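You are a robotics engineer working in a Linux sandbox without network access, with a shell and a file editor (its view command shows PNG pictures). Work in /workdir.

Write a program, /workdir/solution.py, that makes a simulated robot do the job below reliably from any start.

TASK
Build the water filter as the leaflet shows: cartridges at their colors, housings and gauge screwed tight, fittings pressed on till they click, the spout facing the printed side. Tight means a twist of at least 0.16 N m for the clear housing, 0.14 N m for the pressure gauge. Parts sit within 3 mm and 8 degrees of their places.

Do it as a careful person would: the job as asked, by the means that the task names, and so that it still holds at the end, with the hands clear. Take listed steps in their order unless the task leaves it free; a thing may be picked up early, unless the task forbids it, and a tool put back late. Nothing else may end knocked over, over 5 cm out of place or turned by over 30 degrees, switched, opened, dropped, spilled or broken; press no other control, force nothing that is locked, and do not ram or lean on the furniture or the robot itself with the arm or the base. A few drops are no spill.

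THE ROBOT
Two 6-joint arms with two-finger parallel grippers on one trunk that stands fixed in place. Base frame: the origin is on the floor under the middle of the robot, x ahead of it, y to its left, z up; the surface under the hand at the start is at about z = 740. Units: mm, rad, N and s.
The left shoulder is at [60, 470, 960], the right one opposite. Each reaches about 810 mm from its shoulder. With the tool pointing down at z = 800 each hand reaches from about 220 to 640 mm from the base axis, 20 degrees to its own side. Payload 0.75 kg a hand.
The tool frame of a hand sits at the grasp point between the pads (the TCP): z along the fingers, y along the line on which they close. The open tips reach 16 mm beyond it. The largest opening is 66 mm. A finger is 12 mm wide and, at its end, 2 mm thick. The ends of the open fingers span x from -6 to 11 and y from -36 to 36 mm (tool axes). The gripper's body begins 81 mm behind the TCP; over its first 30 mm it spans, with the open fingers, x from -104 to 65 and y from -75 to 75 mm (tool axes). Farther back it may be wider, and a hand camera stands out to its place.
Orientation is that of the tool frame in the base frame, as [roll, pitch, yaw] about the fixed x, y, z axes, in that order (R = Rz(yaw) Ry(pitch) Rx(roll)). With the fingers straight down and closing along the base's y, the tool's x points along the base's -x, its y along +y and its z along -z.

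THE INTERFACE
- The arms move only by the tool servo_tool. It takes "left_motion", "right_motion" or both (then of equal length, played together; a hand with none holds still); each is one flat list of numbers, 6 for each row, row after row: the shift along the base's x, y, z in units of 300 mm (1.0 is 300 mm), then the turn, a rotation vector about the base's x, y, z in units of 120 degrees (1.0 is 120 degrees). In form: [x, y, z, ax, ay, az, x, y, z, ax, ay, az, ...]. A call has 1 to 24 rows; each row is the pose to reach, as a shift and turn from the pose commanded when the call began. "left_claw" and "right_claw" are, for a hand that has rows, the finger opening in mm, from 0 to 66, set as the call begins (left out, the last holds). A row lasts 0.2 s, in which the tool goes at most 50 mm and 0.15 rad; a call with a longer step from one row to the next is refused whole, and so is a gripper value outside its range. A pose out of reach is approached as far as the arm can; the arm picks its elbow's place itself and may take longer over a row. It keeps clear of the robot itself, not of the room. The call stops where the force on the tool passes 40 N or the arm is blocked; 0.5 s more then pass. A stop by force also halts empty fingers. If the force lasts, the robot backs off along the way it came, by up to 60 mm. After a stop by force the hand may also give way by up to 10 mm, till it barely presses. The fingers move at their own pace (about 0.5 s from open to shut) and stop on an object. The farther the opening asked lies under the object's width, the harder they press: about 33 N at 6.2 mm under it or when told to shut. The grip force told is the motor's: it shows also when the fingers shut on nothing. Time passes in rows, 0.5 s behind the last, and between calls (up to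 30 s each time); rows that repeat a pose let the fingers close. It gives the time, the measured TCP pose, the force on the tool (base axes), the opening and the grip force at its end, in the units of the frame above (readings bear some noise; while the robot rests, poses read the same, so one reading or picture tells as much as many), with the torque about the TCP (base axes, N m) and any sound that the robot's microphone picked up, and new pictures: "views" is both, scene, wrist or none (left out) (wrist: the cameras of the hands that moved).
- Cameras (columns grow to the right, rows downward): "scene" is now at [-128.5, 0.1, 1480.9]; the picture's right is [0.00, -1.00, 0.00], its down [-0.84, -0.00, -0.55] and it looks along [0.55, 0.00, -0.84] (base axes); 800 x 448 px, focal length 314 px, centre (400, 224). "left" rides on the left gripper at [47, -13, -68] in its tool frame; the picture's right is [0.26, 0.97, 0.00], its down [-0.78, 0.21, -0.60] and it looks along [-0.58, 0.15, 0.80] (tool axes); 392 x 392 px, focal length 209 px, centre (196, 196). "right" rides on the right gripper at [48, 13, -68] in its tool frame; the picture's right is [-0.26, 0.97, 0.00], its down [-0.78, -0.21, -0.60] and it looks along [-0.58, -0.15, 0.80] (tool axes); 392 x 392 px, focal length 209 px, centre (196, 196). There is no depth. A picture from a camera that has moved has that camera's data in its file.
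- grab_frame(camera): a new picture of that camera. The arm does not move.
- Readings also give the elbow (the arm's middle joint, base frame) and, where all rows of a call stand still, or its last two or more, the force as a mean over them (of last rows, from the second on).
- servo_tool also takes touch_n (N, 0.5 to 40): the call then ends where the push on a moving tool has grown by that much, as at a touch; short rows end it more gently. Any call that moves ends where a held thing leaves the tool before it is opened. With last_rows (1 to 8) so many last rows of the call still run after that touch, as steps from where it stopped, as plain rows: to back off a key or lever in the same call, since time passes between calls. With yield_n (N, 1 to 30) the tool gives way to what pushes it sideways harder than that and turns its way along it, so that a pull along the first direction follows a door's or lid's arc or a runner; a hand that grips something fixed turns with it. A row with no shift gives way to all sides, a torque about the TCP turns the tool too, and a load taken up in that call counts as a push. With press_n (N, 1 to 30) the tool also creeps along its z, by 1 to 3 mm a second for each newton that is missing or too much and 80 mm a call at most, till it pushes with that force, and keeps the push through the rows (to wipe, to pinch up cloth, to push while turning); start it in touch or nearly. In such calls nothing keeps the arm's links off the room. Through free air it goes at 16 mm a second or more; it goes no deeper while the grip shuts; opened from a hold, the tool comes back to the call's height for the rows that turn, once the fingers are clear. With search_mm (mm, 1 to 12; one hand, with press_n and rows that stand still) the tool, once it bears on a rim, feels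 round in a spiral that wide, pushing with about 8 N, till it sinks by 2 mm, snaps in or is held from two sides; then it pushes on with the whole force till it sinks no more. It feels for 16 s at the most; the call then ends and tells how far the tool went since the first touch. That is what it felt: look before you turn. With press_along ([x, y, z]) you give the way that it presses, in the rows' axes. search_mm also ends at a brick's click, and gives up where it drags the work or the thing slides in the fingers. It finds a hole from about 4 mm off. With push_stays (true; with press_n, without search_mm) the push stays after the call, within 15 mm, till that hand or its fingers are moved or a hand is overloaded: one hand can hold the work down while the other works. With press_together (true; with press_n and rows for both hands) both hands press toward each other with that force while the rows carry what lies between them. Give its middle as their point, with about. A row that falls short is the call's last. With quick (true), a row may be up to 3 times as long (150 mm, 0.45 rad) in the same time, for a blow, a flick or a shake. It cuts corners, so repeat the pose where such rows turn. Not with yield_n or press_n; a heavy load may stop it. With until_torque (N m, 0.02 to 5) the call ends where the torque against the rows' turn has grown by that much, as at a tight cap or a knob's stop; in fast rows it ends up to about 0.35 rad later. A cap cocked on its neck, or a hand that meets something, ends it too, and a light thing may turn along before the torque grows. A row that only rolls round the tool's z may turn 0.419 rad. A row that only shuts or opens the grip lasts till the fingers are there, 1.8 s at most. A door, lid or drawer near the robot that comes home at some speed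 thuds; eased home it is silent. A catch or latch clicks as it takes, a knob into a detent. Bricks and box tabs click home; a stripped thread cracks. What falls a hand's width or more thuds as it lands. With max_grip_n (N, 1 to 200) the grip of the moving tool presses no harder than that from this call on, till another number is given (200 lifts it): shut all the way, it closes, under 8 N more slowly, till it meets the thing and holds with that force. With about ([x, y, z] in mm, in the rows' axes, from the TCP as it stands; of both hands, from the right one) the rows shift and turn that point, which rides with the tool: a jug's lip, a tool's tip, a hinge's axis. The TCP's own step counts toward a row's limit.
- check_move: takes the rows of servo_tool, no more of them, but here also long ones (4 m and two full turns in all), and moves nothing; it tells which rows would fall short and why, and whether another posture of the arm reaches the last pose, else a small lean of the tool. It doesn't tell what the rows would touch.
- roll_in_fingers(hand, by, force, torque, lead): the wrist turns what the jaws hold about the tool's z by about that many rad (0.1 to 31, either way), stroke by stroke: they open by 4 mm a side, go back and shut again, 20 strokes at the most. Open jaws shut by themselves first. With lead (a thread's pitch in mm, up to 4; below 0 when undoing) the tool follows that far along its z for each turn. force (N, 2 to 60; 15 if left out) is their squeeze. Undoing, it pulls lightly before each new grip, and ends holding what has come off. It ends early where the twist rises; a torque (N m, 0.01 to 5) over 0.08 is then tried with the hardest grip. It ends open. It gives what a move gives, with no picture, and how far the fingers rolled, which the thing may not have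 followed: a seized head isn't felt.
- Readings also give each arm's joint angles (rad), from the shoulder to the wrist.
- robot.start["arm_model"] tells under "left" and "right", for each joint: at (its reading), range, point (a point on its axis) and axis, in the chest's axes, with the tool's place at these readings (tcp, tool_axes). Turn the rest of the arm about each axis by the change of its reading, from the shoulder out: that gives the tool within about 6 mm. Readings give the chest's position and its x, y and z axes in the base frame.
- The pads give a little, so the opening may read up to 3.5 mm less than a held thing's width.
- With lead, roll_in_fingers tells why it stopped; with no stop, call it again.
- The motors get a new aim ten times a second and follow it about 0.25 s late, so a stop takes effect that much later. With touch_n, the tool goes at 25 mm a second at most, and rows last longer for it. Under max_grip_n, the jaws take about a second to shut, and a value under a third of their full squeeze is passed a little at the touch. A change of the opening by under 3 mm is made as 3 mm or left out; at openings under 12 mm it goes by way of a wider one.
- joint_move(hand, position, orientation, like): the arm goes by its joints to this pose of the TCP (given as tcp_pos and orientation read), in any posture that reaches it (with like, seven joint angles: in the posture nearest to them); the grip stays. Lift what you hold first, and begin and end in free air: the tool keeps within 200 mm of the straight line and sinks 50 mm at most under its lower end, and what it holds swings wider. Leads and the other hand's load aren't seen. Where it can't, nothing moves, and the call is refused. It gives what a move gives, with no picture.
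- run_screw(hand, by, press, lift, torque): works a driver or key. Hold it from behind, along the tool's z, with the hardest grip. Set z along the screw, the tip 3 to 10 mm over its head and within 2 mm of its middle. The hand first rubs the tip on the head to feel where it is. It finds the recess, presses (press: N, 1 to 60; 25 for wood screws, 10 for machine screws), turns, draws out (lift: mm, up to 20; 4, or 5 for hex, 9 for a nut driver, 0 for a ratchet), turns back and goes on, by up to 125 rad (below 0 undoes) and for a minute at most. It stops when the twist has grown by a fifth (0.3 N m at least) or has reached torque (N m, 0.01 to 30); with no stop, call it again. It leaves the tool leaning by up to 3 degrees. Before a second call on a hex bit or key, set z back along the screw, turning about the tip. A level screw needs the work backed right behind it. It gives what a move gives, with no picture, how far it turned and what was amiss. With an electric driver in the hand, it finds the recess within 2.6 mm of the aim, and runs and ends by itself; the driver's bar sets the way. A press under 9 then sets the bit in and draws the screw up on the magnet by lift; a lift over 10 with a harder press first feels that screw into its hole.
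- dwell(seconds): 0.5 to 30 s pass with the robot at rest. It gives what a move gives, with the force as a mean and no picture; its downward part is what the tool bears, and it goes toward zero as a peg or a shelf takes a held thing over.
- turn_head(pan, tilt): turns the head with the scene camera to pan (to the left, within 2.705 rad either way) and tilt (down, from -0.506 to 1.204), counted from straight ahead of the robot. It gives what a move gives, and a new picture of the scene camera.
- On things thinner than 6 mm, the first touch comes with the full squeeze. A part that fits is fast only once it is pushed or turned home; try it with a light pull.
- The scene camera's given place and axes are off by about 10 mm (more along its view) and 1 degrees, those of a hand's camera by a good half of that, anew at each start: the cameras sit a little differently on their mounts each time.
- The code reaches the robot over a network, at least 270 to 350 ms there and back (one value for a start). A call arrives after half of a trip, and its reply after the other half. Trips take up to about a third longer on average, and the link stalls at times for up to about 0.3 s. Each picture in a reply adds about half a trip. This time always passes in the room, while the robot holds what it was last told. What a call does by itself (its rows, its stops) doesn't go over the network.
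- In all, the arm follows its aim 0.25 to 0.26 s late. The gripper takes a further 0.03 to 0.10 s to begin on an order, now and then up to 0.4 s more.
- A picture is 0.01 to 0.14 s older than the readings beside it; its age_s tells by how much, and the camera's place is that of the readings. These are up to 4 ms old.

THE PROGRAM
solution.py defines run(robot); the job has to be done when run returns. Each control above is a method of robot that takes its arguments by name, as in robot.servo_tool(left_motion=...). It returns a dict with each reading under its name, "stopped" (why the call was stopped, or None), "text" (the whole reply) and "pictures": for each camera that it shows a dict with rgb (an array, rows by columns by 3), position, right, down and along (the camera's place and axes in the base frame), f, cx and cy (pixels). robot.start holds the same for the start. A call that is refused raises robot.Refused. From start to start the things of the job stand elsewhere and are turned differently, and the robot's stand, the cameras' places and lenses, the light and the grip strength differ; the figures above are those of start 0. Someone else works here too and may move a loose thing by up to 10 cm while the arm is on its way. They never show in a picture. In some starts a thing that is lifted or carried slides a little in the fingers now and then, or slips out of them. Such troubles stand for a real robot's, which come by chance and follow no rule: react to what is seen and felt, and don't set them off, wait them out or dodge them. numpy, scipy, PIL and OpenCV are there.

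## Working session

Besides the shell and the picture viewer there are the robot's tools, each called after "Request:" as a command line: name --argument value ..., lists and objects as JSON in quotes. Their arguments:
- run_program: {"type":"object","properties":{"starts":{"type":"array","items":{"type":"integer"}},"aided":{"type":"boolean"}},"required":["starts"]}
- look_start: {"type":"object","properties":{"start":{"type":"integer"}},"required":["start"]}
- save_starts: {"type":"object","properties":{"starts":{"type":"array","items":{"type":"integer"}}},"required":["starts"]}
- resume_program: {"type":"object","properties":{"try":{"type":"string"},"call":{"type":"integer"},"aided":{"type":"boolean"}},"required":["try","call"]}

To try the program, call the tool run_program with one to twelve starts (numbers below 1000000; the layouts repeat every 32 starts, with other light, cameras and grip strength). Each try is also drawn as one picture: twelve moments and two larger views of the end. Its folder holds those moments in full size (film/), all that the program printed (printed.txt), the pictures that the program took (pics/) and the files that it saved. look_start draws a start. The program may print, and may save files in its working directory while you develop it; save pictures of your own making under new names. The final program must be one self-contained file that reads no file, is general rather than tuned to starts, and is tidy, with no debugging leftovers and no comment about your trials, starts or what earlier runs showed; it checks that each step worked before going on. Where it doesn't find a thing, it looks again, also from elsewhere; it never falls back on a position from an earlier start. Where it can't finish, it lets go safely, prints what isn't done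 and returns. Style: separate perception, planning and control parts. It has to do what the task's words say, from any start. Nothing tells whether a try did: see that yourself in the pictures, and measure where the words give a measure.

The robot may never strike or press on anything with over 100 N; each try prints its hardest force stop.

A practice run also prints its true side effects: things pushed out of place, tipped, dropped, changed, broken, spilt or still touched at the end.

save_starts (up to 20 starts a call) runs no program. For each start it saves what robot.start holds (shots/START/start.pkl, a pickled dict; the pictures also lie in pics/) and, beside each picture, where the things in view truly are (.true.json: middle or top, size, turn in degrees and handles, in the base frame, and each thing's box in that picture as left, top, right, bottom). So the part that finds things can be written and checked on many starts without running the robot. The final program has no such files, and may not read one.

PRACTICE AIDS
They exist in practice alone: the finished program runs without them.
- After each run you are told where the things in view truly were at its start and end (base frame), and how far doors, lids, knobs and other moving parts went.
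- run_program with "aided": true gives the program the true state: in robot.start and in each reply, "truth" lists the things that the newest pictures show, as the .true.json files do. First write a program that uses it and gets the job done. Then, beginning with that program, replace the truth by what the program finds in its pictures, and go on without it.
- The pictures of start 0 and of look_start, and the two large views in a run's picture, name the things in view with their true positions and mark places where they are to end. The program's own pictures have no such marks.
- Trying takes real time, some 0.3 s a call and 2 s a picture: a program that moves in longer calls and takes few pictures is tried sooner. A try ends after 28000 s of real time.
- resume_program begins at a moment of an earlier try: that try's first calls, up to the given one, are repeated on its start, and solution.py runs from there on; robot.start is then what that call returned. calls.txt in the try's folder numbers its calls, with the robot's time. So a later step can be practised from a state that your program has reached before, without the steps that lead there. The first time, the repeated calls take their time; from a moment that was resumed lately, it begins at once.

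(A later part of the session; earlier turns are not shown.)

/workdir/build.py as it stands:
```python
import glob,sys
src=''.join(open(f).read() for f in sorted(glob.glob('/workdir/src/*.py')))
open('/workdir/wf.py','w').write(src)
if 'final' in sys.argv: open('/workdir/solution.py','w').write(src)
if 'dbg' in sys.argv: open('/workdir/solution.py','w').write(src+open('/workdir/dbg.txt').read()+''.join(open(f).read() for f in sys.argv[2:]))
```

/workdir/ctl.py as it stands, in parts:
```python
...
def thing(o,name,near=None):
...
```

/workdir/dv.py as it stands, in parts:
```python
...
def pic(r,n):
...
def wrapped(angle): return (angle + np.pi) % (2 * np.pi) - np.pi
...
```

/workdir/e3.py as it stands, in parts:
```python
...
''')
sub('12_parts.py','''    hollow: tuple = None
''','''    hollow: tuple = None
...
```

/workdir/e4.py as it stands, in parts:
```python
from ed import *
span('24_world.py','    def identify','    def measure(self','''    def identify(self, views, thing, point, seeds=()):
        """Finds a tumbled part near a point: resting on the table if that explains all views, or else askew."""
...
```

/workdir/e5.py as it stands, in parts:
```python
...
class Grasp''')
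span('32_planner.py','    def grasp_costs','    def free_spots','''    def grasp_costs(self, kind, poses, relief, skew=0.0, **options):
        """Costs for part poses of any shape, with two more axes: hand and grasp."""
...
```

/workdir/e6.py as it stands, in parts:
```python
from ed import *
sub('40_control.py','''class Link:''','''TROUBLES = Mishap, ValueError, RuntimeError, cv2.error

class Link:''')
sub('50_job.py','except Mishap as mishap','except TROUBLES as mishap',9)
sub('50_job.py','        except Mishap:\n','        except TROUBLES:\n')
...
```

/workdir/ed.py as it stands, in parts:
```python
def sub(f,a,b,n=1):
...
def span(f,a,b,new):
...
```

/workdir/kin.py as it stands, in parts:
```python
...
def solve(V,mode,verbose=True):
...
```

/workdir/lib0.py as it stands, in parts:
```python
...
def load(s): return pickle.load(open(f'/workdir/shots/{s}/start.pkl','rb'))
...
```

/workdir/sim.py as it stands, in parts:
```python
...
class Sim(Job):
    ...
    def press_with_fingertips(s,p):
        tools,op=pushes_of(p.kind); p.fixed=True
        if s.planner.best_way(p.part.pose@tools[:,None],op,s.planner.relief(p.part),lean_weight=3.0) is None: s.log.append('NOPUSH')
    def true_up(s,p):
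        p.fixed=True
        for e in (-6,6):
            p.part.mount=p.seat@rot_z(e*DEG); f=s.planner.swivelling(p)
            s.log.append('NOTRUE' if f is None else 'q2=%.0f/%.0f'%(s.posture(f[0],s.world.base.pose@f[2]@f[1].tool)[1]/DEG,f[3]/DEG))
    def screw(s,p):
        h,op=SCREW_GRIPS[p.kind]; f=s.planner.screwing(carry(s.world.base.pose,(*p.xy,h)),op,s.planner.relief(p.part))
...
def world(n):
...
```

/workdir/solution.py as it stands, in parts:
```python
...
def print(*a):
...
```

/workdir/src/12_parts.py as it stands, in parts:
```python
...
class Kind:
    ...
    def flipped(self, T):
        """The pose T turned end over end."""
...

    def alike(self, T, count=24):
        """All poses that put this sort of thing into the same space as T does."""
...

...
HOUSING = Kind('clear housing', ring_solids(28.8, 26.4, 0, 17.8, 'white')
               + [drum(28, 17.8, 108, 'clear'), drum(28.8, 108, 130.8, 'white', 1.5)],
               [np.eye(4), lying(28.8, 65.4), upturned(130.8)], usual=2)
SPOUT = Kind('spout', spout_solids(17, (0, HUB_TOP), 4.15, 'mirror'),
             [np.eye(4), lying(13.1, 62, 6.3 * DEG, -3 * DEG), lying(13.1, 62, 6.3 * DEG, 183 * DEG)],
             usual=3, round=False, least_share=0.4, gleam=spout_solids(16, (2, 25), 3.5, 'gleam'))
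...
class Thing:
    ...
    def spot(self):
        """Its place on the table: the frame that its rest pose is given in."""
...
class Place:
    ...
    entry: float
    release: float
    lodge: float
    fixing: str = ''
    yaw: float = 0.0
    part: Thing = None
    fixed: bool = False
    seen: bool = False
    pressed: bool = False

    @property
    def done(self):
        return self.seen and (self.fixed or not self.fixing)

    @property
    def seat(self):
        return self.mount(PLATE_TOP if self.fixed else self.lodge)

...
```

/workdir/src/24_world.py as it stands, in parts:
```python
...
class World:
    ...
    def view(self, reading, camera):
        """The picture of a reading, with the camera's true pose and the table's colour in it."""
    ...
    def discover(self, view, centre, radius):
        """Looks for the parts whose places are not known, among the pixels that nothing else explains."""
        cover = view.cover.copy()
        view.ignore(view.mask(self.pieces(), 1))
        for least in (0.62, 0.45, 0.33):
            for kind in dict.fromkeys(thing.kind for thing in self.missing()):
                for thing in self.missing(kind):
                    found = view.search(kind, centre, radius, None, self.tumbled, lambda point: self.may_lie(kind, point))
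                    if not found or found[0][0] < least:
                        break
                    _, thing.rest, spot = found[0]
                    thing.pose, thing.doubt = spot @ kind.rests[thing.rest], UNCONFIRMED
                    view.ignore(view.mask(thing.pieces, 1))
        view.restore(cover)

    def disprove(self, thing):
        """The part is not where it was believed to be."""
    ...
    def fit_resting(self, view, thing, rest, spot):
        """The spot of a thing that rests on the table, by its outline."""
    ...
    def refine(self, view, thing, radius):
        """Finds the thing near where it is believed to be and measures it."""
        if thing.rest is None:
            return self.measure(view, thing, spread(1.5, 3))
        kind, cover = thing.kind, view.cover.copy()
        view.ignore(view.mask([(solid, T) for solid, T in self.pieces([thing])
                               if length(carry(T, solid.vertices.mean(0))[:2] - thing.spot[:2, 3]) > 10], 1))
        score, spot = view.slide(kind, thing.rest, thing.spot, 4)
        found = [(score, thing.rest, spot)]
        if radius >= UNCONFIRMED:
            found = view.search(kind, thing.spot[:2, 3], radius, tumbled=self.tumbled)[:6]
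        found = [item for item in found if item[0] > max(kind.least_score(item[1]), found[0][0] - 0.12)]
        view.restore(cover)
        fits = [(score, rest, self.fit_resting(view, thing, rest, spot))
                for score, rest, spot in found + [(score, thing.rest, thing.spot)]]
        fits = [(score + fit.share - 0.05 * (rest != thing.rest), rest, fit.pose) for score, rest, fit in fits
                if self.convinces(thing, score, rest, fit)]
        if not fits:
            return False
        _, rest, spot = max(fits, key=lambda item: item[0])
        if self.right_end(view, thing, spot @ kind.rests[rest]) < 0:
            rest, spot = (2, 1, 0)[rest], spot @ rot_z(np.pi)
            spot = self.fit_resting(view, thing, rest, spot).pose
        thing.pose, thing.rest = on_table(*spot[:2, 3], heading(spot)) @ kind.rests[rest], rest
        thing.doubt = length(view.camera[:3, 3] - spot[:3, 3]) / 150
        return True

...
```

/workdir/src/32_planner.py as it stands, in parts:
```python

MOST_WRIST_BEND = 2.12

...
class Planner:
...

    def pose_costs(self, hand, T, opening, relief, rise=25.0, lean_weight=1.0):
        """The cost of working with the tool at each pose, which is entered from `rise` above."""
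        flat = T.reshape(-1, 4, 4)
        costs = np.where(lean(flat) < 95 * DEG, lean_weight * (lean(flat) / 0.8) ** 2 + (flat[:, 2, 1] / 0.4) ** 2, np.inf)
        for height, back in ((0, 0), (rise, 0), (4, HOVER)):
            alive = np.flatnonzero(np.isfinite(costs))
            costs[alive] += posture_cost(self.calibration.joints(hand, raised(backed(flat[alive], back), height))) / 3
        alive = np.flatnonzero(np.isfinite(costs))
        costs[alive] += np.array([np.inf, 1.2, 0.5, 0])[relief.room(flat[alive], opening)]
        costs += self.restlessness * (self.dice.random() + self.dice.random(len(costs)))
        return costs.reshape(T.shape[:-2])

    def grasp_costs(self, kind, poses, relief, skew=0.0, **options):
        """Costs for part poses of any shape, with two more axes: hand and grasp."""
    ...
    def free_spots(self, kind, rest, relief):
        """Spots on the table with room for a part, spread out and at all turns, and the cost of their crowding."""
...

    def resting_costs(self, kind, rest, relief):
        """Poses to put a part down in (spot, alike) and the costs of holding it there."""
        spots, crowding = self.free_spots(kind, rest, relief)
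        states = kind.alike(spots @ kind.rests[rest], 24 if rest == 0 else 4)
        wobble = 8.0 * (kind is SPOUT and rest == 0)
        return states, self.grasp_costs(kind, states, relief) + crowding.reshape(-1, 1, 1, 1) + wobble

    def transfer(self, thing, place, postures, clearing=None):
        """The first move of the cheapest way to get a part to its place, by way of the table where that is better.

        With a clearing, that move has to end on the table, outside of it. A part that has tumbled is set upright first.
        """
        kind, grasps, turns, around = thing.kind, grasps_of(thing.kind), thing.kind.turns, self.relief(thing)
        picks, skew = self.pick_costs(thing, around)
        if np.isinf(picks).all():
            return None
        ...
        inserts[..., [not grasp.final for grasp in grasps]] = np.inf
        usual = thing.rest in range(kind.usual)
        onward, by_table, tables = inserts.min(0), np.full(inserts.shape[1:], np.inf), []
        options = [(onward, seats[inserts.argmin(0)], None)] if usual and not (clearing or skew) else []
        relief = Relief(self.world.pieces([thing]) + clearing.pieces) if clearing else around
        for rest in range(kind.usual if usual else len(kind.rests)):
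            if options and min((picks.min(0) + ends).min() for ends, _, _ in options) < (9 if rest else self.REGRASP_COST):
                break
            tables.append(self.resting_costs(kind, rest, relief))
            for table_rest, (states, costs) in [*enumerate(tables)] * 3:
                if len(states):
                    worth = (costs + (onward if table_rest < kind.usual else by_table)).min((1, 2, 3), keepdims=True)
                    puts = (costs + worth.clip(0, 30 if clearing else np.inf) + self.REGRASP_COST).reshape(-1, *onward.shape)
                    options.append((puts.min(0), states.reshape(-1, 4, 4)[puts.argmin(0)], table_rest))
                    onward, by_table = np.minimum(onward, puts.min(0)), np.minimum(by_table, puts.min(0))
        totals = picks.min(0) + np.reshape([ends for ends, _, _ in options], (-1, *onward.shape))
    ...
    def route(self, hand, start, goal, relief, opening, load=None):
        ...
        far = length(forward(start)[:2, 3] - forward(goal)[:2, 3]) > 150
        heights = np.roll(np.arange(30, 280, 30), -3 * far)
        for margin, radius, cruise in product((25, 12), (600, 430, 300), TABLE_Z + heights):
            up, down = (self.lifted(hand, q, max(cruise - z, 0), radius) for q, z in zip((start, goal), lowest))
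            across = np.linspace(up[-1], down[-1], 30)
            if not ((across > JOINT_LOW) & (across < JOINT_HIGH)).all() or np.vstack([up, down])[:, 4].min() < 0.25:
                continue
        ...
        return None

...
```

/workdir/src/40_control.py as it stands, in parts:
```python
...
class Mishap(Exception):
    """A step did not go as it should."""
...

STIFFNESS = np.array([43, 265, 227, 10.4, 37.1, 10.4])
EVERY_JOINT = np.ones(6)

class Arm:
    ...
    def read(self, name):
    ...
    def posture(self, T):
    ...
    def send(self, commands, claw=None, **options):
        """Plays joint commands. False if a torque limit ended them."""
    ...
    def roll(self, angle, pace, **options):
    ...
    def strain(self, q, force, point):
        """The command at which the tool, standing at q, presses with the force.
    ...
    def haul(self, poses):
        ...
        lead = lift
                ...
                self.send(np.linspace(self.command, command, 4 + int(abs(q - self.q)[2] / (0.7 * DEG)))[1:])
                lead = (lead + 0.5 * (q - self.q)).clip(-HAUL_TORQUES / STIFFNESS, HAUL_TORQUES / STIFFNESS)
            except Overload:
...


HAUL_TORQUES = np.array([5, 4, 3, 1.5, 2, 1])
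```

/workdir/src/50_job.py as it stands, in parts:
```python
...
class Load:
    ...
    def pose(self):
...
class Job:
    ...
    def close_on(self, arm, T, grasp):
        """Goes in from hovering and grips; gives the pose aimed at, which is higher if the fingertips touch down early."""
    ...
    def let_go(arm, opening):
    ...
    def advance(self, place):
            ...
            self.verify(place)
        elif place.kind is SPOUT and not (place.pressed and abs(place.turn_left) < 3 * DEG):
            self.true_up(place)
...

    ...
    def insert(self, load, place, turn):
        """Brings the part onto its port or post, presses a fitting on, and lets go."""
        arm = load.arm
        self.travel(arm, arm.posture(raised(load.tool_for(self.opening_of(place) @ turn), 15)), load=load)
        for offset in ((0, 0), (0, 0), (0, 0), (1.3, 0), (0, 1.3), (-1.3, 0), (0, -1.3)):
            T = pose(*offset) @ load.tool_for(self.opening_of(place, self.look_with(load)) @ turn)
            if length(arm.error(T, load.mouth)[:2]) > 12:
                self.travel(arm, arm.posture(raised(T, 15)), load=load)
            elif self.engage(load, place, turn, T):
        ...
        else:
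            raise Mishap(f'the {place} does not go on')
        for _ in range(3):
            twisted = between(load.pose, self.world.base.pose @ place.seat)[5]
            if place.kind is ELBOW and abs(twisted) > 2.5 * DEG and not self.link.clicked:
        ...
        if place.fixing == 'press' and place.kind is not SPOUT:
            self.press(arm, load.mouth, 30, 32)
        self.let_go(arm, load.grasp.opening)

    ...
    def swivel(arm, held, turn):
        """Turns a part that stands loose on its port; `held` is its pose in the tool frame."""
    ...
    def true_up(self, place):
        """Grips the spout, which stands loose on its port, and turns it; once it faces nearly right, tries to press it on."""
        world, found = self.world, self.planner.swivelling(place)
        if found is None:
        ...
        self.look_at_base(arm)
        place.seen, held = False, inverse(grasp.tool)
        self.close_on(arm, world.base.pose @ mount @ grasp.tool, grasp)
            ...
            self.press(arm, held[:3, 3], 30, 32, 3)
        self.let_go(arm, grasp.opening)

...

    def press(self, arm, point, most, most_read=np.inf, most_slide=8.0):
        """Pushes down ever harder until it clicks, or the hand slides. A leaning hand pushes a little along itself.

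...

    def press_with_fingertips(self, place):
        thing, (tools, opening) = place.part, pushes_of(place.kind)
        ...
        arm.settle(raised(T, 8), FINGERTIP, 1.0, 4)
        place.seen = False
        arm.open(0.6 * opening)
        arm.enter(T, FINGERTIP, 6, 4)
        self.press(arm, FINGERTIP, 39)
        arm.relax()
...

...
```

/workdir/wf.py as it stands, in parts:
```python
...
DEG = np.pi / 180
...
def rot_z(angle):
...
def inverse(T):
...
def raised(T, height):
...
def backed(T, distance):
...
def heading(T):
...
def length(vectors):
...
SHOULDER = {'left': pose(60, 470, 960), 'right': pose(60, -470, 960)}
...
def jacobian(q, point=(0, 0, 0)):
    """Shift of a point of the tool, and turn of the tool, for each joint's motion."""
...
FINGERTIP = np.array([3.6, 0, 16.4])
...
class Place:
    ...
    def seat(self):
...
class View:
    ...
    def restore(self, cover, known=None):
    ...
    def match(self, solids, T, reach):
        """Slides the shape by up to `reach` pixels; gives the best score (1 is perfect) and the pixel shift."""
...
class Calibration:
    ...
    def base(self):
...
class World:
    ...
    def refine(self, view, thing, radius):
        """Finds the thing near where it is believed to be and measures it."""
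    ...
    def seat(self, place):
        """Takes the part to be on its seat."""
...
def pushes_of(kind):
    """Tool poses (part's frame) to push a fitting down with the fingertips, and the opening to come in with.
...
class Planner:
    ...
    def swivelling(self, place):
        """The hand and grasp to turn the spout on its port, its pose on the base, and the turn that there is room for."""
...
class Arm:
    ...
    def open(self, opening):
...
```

```bash
cd /workdir && cp -r src src_045 && python3 - <<'E'
from ed import *
# stiffness, as measured under load
sub('40_control.py',"STIFFNESS = np.array([43, 265, 227, 10.4, 37.1, 10.4])\n","STIFFNESS = np.array([220, 220, 380, 66, 200, 10.4])\nHAUL_LEADS = np.array([6, 0.85, 0.75, 8, 3, 5.5]) * DEG\n")
sub('40_control.py',".clip(-HAUL_TORQUES / STIFFNESS, HAUL_TORQUES / STIFFNESS)",".clip(-HAUL_LEADS, HAUL_LEADS)")
sub('40_control.py',"\n\nHAUL_TORQUES = np.array([5, 4, 3, 1.5, 2, 1])\n","")
span('50_job.py',"    def press(self","    def press_with_fingertips",'''    def press(self, arm, point, most_read=np.inf):
        """Pushes down ever harder until it clicks, or the hand slides. The hand is kept from turning, and the part with it."""
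        q, start, steering = arm.q, arm.tool, np.zeros(6)
        for force in range(6, 40, 3):
            error = arm.error(start, point)
            if self.link.clicked or length(error[:3]) > 8 or length(arm.read('ft_force')) > most_read:
                break
            steering += 0.6 * np.linalg.solve(jacobian(q, point), np.r_[0, 0, 0, error[3:]])
            try:
                arm.send([arm.strain(q, (0, 0, -force), point) + steering] * 2)
            except Overload:
                break

''')
sub('50_job.py',"self.press(arm, load.mouth, 30, 32)","self.press(arm, load.mouth, 32)")
sub('50_job.py',"self.press(arm, FINGERTIP, 39)","self.press(arm, FINGERTIP)")
sub('50_job.py',"place.kind is SPOUT and not (place.pressed and abs(place.turn_left) < 3 * DEG):","place.kind is SPOUT and abs(place.turn_left) > 3 * DEG:")
span('50_job.py','        """Grips the spout, which','        world, found','        """Grips the spout, which stands loose on its port, and turns it to face the right way."""\n')
span('50_job.py',"        place.seen, held = False, inverse(grasp.tool)","        self.let_go(arm, grasp.opening)",'''        place.seen = False
        self.close_on(arm, world.base.pose @ mount @ grasp.tool, grasp)
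        self.swivel(arm, inverse(grasp.tool), turn)
''')
sub('12_parts.py',"    pressed: bool = False\n","")
# wrist guard, upturned housing
sub('50_job.py','''            if length(arm.error(T, load.mouth)[:2]) > 12:
''','''            if arm.posture(T)[4] < LEAST_WRIST_BEND:
                raise Mishap(f'the {place.kind.name} has turned too far in the fingers')
            if length(arm.error(T, load.mouth)[:2]) > 12:
''')
sub('50_job.py','''        else:
            raise Mishap(f'the {place} does not go on')
''','''        else:
            if place.kind is HOUSING:
                load.held, self.world.tumbled = HOUSING.flipped(load.held), True
            raise Mishap(f'the {place} does not go on')
''')
sub('50_job.py','''        """Brings the part onto its port or post, presses a fitting on, and lets go."""''','''        """Brings the part onto its port or post, presses a fitting on, and lets go.

        A housing that does not go on is taken to be upside down, which hardly shows.
        """''')
sub('32_planner.py',"MOST_WRIST_BEND = 2.12","LEAST_WRIST_BEND, MOST_WRIST_BEND = 0.25, 2.12")
sub('32_planner.py',"""        heights = np.roll(np.arange(30, 280, 30), -3 * far)
""","""        heights, least_bend = np.roll(np.arange(30, 280, 30), -3 * far), min(LEAST_WRIST_BEND, start[4] - 0.05)
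""")
sub('32_planner.py',"np.vstack([up, down])[:, 4].min() < 0.25:","np.vstack([up, down])[:, 4].min() < least_bend:")
# resting spots: not at the edge of reach, and not the same one again
sub('32_planner.py','''rise=25.0, lean_weight=1.0):
        """The cost of working with the tool at each pose, which is entered from `rise` above."""
        flat = T.reshape(-1, 4, 4)
''','''rise=25.0, lean_weight=1.0, slack=0.0):
        """The cost of working with the tool at each pose, entered from `rise` above and with `slack` of reach to spare."""
        flat = T.reshape(-1, 4, 4)
        outward = flat[:, :2, 3] - SHOULDER[hand][:2, 3]
        stretched = pose(*(slack * outward.T / length(outward))) @ flat if slack else flat
''')
sub('32_planner.py',"raised(backed(flat[alive], back), height))) / 3","raised(backed(stretched[alive], back), height))) / 3")
span('32_planner.py',"    def resting_costs","    def transfer",'''    def resting_costs(self, thing, rest, relief):
        """New poses to put a part down in (spot, alike) and the costs of holding it there."""
        kind = thing.kind
        spots, crowding = self.free_spots(kind, rest, relief)
        new = (rest != thing.rest) | (length(spots[:, :2, 3] - thing.spot[:2, 3]) > 12)
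        states = kind.alike(spots[new] @ kind.rests[rest], 24 if rest == 0 else 4)
        wobble = 8.0 * (kind is SPOUT and rest == 0)
        return states, self.grasp_costs(kind, states, relief, slack=6.0) + crowding[new].reshape(-1, 1, 1, 1) + wobble

''')
sub('32_planner.py',"self.resting_costs(kind, rest, relief)","self.resting_costs(thing, rest, relief)")
# a lying housing is also tried end over end
sub('24_world.py','''        view.restore(cover)
        fits = [(score, rest, self.fit_resting(view, thing, rest, spot))
''','''        found += [(score - 0.1, rest, spot @ rot_z(np.pi)) for score, rest, spot in found[:2] if kind is HOUSING and rest == 1]
        view.restore(cover)
        fits = [(score, rest, self.fit_resting(view, thing, rest, spot))
''')
sub('24_world.py','''        """Finds the thing near where it is believed to be and measures it."""''','''        """Finds the thing near where it is believed to be and measures it; a lying housing is tried both ways round."""''')
E
python3 build.py dbg; python3 lint.py | grep -v "unused local"; grep -n "pressed" src/*.py; tail -5 src/40_control.py; head -3 src/50_job.py; ls t9[1-5].py; sed -n 1,30p t93.py
```

```text
attrs? {'Refused', 'from_euler', 'from_matrix', 'as_rotvec', 'equations', 'simplices', 'as_euler', 'as_matrix'}
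long []
src/00_geometry.py:62:    """Points given in the frame T, expressed in its parent frame."""
src/24_world.py:315:        """Whether the view shows the part on its seat. A spout that is not pressed on yet may face any way."""
            except Overload:
                lead, stops = lift, stops + 1
                if stops > 3:
                    raise
        self.line(poses[-1])


# ============================================================================================= job
t91.py
t92.py
t93.py
t94.py
t95.py
from dv import *
W,v,o=pic('045_start92',164)
th=[t for t in W.parts if t.kind is HOUSING and t.mount is None][0]
print(th.spot[:2,3],heading(th.spot)/DEG,[ (t['centre'],t['yaw']) for t in truths(o,HOUSING)])
F=v.search(HOUSING,th.spot[:2,3],60)
ims=[]
for sc,rest,spot in F[:10]:
    f=W.fit_resting(v,th,rest,spot); g=W.fit_resting(v,th,rest,f.pose@rot_z(np.pi))
    print('%.2f'%sc,rest,spot[:2,3],round(heading(spot)/DEG),'fit %.2f %d'%(f.share,f.points),round(heading(f.pose)/DEG),'flip %.2f %d'%(g.share,g.points))
    if not ims: ims=[draw(v,[(HOUSING.solids,x.pose@HOUSING.rests[rest],[])],2,True) for x in (f,g)]
sheet(ims,2)
```

```bash
cd /workdir && cat > t103.py <<'E'
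from dv import *
import re
n=0
for d in sorted(glob.glob('runs/04[25]_*')):
    seen=set()
    for l in open(d+'/t.txt'):
        m=re.match(r'    refine p(\d+) clear housing r(\d+) ok share (\S+) n(\d+) \[\s*(\S+)\s+(\S+)\s*\] rest 1',l)
        if not m or (m[1],m[5]) in seen or int(m[1])<15: continue
        seen.add((m[1],m[5]))
        W,v,o=pic(d[5:],int(m[1]))
        c=[t for t in W.parts if t.kind is HOUSING and t.mount is None and t.pose is not None and length(t.spot[:2,3]-(float(m[5]),float(m[6])))<60]
        if not c: continue
        th=min(c,key=lambda t:length(t.spot[:2,3]-(float(m[5]),float(m[6])))); h0=heading(th.spot); r0=th.rest
        ok=W.refine(v,th,float(m[2])); n+=1
        dh=abs(wrapped(heading(th.spot)-h0))/DEG
        if not ok or dh>60: print(d[5:],m[1],'r',m[2],'share',m[3],ok,'rest',r0,th.rest,'dh %.0f'%dh, 'new share %.2f'%W.fit_resting(v,th,th.rest,th.spot).share,flush=True)
print(n)
E
timeout 560 python3 t103.py
```

```text
042_start43 160 r 25 share 0.96 True rest 1 1 dh 177 new share 0.99
042_start47 16 r 25 share 0.83 True rest 1 1 dh 178 new share 0.83
042_start48 17 r 25 share 0.77 True rest 1 1 dh 180 new share 0.77
042_start48 134 r 2 share 0.50 True rest 1 1 dh 180 new share 0.89
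042_start48 135 r 5 share 0.55 True rest 1 1 dh 180 new share 0.84
042_start82 17 r 25 share 0.89 True rest 1 1 dh 180 new share 0.89
045_start68 16 r 25 share 0.98 True rest 1 1 dh 179 new share 0.98
045_start71 16 r 25 share 0.93 True rest 1 1 dh 179 new share 0.93
045_start71 17 r 25 share 0.92 True rest 1 1 dh 178 new share 0.92
045_start74 15 r 25 share 0.80 True rest 1 1 dh 179 new share 0.80
045_start78 15 r 25 share 0.81 True rest 1 1 dh 179 new share 0.81
045_start83 15 r 25 share 0.84 True rest 1 1 dh 179 new share 0.84
045_start92 16 r 25 share 0.88 True rest 1 1 dh 180 new share 0.88
045_start92 164 r 1 share 0.52 False rest 1 1 dh 0 new share 0.09
045_start92 165 r 5 share 0.50 True rest 1 1 dh 180 new share 0.85
225
```

```bash
cd /workdir && sed -i 's/    def true_up(s,p):\n        p.fixed=True/XX/' sim.py && python3 - <<'E'
s=open('sim.py').read()
s=s.replace("""    def true_up(s,p):
        p.fixed=True
        for e in (-6,6):
            p.part.mount=p.seat@rot_z(e*DEG); f=s.planner.swivelling(p)
            s.log.append('NOTRUE' if f is None else 'q2=%.0f/%.0f'%(s.posture(f[0],s.world.base.pose@f[2]@f[1].tool)[1]/DEG,f[3]/DEG))
""","""    def true_up(s,p):
        for e in (-6,6):
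            p.part.mount=p.seat@rot_z(e*DEG); f=s.planner.swivelling(p)
            s.log.append('NOTRUE' if f is None else 'q2=%.0f/%.0f'%(s.posture(f[0],s.world.base.pose@f[2]@f[1].tool)[1]/DEG,f[3]/DEG))
        p.part.mount=p.seat
""").replace("        tools,op=pushes_of(p.kind); p.fixed=True\n","        if p.kind is SPOUT: s.true_up(p)\n        tools,op=pushes_of(p.kind); p.fixed=True\n")
open('sim.py','w').write(s)
E
(OMP_NUM_THREADS=1 python3 sim.py $(seq 0 15) > simA.txt 2>&1 &) ; (OMP_NUM_THREADS=1 python3 sim.py $(seq 16 31) > simB.txt 2>&1 &) ; sleep 5; cat simsum.py
```

```text
for f in ('simA.txt','simB.txt'):
    for b in open(f).read().split('== ')[1:]:
        L=b.strip().split('\n'); last=L[-1].split()
        print(L[0],[l[:50] for l in L[1:-1] if 'built' not in l][:3],last[0],'drag*%d'%last.count('drag'),[w for w in last if w.startswith(('NO','nolook','q2','spou'))],last[-1])
```

```bash
cd /workdir && for i in $(seq 56); do pgrep -f "sim.py" >/dev/null || break; sleep 10; done; python3 simsum.py 2>&1 | cut -c1-200
```

```text
0 [] [] 25 drag*1 ['spou:r10>None', 'q2=60/6', 'q2=43/-6'] 107s
1 [] [] 25 drag*1 ['spou:r15>1', 'spou:l9>None', 'q2=45/6', 'q2=41/-6'] 69s
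2 [] [] 25 drag*1 ['spou:r15>1', 'spou:l10>1', 'spou:l7>None', 'q2=52/6', 'q2=47/-6'] 79s
3 [] [] 24 drag*1 ['spou:r14>1', 'spou:l8>None', 'q2=59/6', 'q2=53/-6'] 82s
4 [] [] 26 drag*1 ['spou:r9>None', 'q2=63/6', 'q2=56/-6'] 108s
5 [] [] 23 drag*1 ['spou:r10>1', 'spou:l7>None', 'q2=46/6', 'q2=41/-6'] 81s
16 [] [] 25 drag*1 ['spou:r7>None', 'q2=55/6', 'q2=56/-6'] 98s
17 [] [] 25 drag*1 ['spou:r10>1', 'spou:l7>None', 'q2=57/6', 'q2=56/-6'] 81s
18 [] [] 22 drag*1 ['spou:r8>None', 'q2=28/6', 'q2=30/-6'] 73s
19 [] [] 24 drag*1 ['spou:r9>None', 'q2=53/6', 'q2=56/-6'] 74s
20 [] [] 26 drag*1 ['spou:r8>None', 'q2=58/6', 'q2=61/-6'] 99s
21 [] [] 25 drag*1 ['spou:r7>None', 'q2=62/6', 'q2=63/-6'] 105s
```

```bash
cd /workdir; for i in $(seq 56); do pgrep -f "sim.py" >/dev/null || break; sleep 10; done; python3 simsum.py 2>&1 | cut -c1-200
```

```text
0 [] [] 25 drag*1 ['spou:r10>None', 'q2=60/6', 'q2=43/-6'] 107s
1 [] [] 25 drag*1 ['spou:r15>1', 'spou:l9>None', 'q2=45/6', 'q2=41/-6'] 69s
2 [] [] 25 drag*1 ['spou:r15>1', 'spou:l10>1', 'spou:l7>None', 'q2=52/6', 'q2=47/-6'] 79s
3 [] [] 24 drag*1 ['spou:r14>1', 'spou:l8>None', 'q2=59/6', 'q2=53/-6'] 82s
4 [] [] 26 drag*1 ['spou:r9>None', 'q2=63/6', 'q2=56/-6'] 108s
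5 [] [] 23 drag*1 ['spou:r10>1', 'spou:l7>None', 'q2=46/6', 'q2=41/-6'] 81s
6 [] [] 26 drag*1 ['spou:r18>1', 'spou:r16>1', 'spou:l11>1', 'spou:l8>None', 'q2=62/6', 'q2=61/-6'] 109s
7 [] [] 21 drag*1 ['spou:r7>None', 'q2=24/6', 'q2=26/-6'] 62s
8 [] [] 23 drag*1 ['spou:r15>1', 'spou:l10>1', 'spou:l7>None', 'q2=60/6', 'q2=56/-6'] 72s
9 [] [] 29 drag*1 ['spou:r14>1', 'spou:l11>1', 'spou:l7>None', 'q2=45/6', 'q2=41/-6'] 108s
10 [] [] 23 drag*1 ['spou:r16>1', 'spou:l11>1', 'spou:l7>None', 'q2=58/6', 'q2=54/-6'] 69s
11 [] [] 26 drag*1 ['spou:r7>None', 'q2=58/6', 'q2=60/-6'] 102s
12 [] [] 25 drag*1 ['spou:r7>None', 'q2=57/6', 'q2=61/-6'] 79s
13 ['spout'] ['Mishap: no spout is in sight', 'Mishap: no spout is in sight', 'Mishap: no spout is in sight'] 24 drag*1 [] 79s
14 [] [] 23 drag*1 ['spou:r7>None', 'q2=26/6', 'q2=28/-6'] 72s
15 [] [] 23 drag*1 ['spou:r8>None', 'q2=32/6', 'q2=33/-6'] 71s
16 [] [] 25 drag*1 ['spou:r7>None', 'q2=55/6', 'q2=56/-6'] 98s
17 [] [] 25 drag*1 ['spou:r10>1', 'spou:l7>None', 'q2=57/6', 'q2=56/-6'] 81s
18 [] [] 22 drag*1 ['spou:r8>None', 'q2=28/6', 'q2=30/-6'] 73s
19 [] [] 24 drag*1 ['spou:r9>None', 'q2=53/6', 'q2=56/-6'] 74s
20 [] [] 26 drag*1 ['spou:r8>None', 'q2=58/6', 'q2=61/-6'] 99s
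21 [] [] 25 drag*1 ['spou:r7>None', 'q2=62/6', 'q2=63/-6'] 105s
22 [] [] 27 drag*1 ['spou:r7>None', 'q2=58/6', 'q2=62/-6'] 122s
23 [] [] 28 drag*1 ['spou:r17>1', 'spou:l11>1', 'spou:l7>None', 'q2=45/6', 'q2=41/-6'] 96s
24 [] [] 25 drag*1 ['spou:r21>1', 'spou:r18>1', 'spou:l13>1', 'spou:l8>None', 'q2=63/6', 'q2=58/-6'] 83s
25 [] [] 26 drag*1 ['spou:r14>1', 'spou:l10>1', 'spou:l7>None', 'q2=58/6', 'q2=54/-6'] 113s
26 [] [] 24 drag*1 ['spou:r12>1', 'spou:l8>None', 'q2=43/6', 'q2=39/-6'] 80s
27 [] [] 26 drag*1 ['spou:r10>1', 'spou:l7>None', 'q2=48/6', 'q2=44/-6'] 100s
28 [] [] 23 drag*1 ['spou:r13>1', 'spou:l7>None', 'q2=41/6', 'q2=37/-6'] 85s
29 [] [] 25 drag*1 ['spou:r34>2', 'spou:l28>0', 'spou:l6>None', 'q2=63/6', 'q2=58/-6'] 85s
30 [] [] 26 drag*1 ['spou:r8>None', 'q2=24/6', 'q2=24/-6'] 83s
```

```bash
cd /workdir && sleep 60; tail -2 simB.txt | cut -c1-300; pkill -f sim.py; python3 build.py dbg && tail -3 solution.py
```

```text
The filter is built.
   24 drag elbo:l7>2 elbo:l5>0 elbo:l0>None cap:r3>0 cap:l1>None knob:l1>None gaug:l0>None s300 seal:l0>None seal:l0>None seal:l0>None cart:l0>None cart:l0>None cart:l0>None cap:l1>None cap:l1>None cap:l1>None hous:r5>0 hous:l0>None s300 hous:r7>1 hous:l5>0 hous:l0>None s300 hous:r8>0 hous:l0>None s
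        for h, a in job.arms.items(): a.bias, a.drag = d[2][h][1:]
        job.survey = lambda: True
    return job
```

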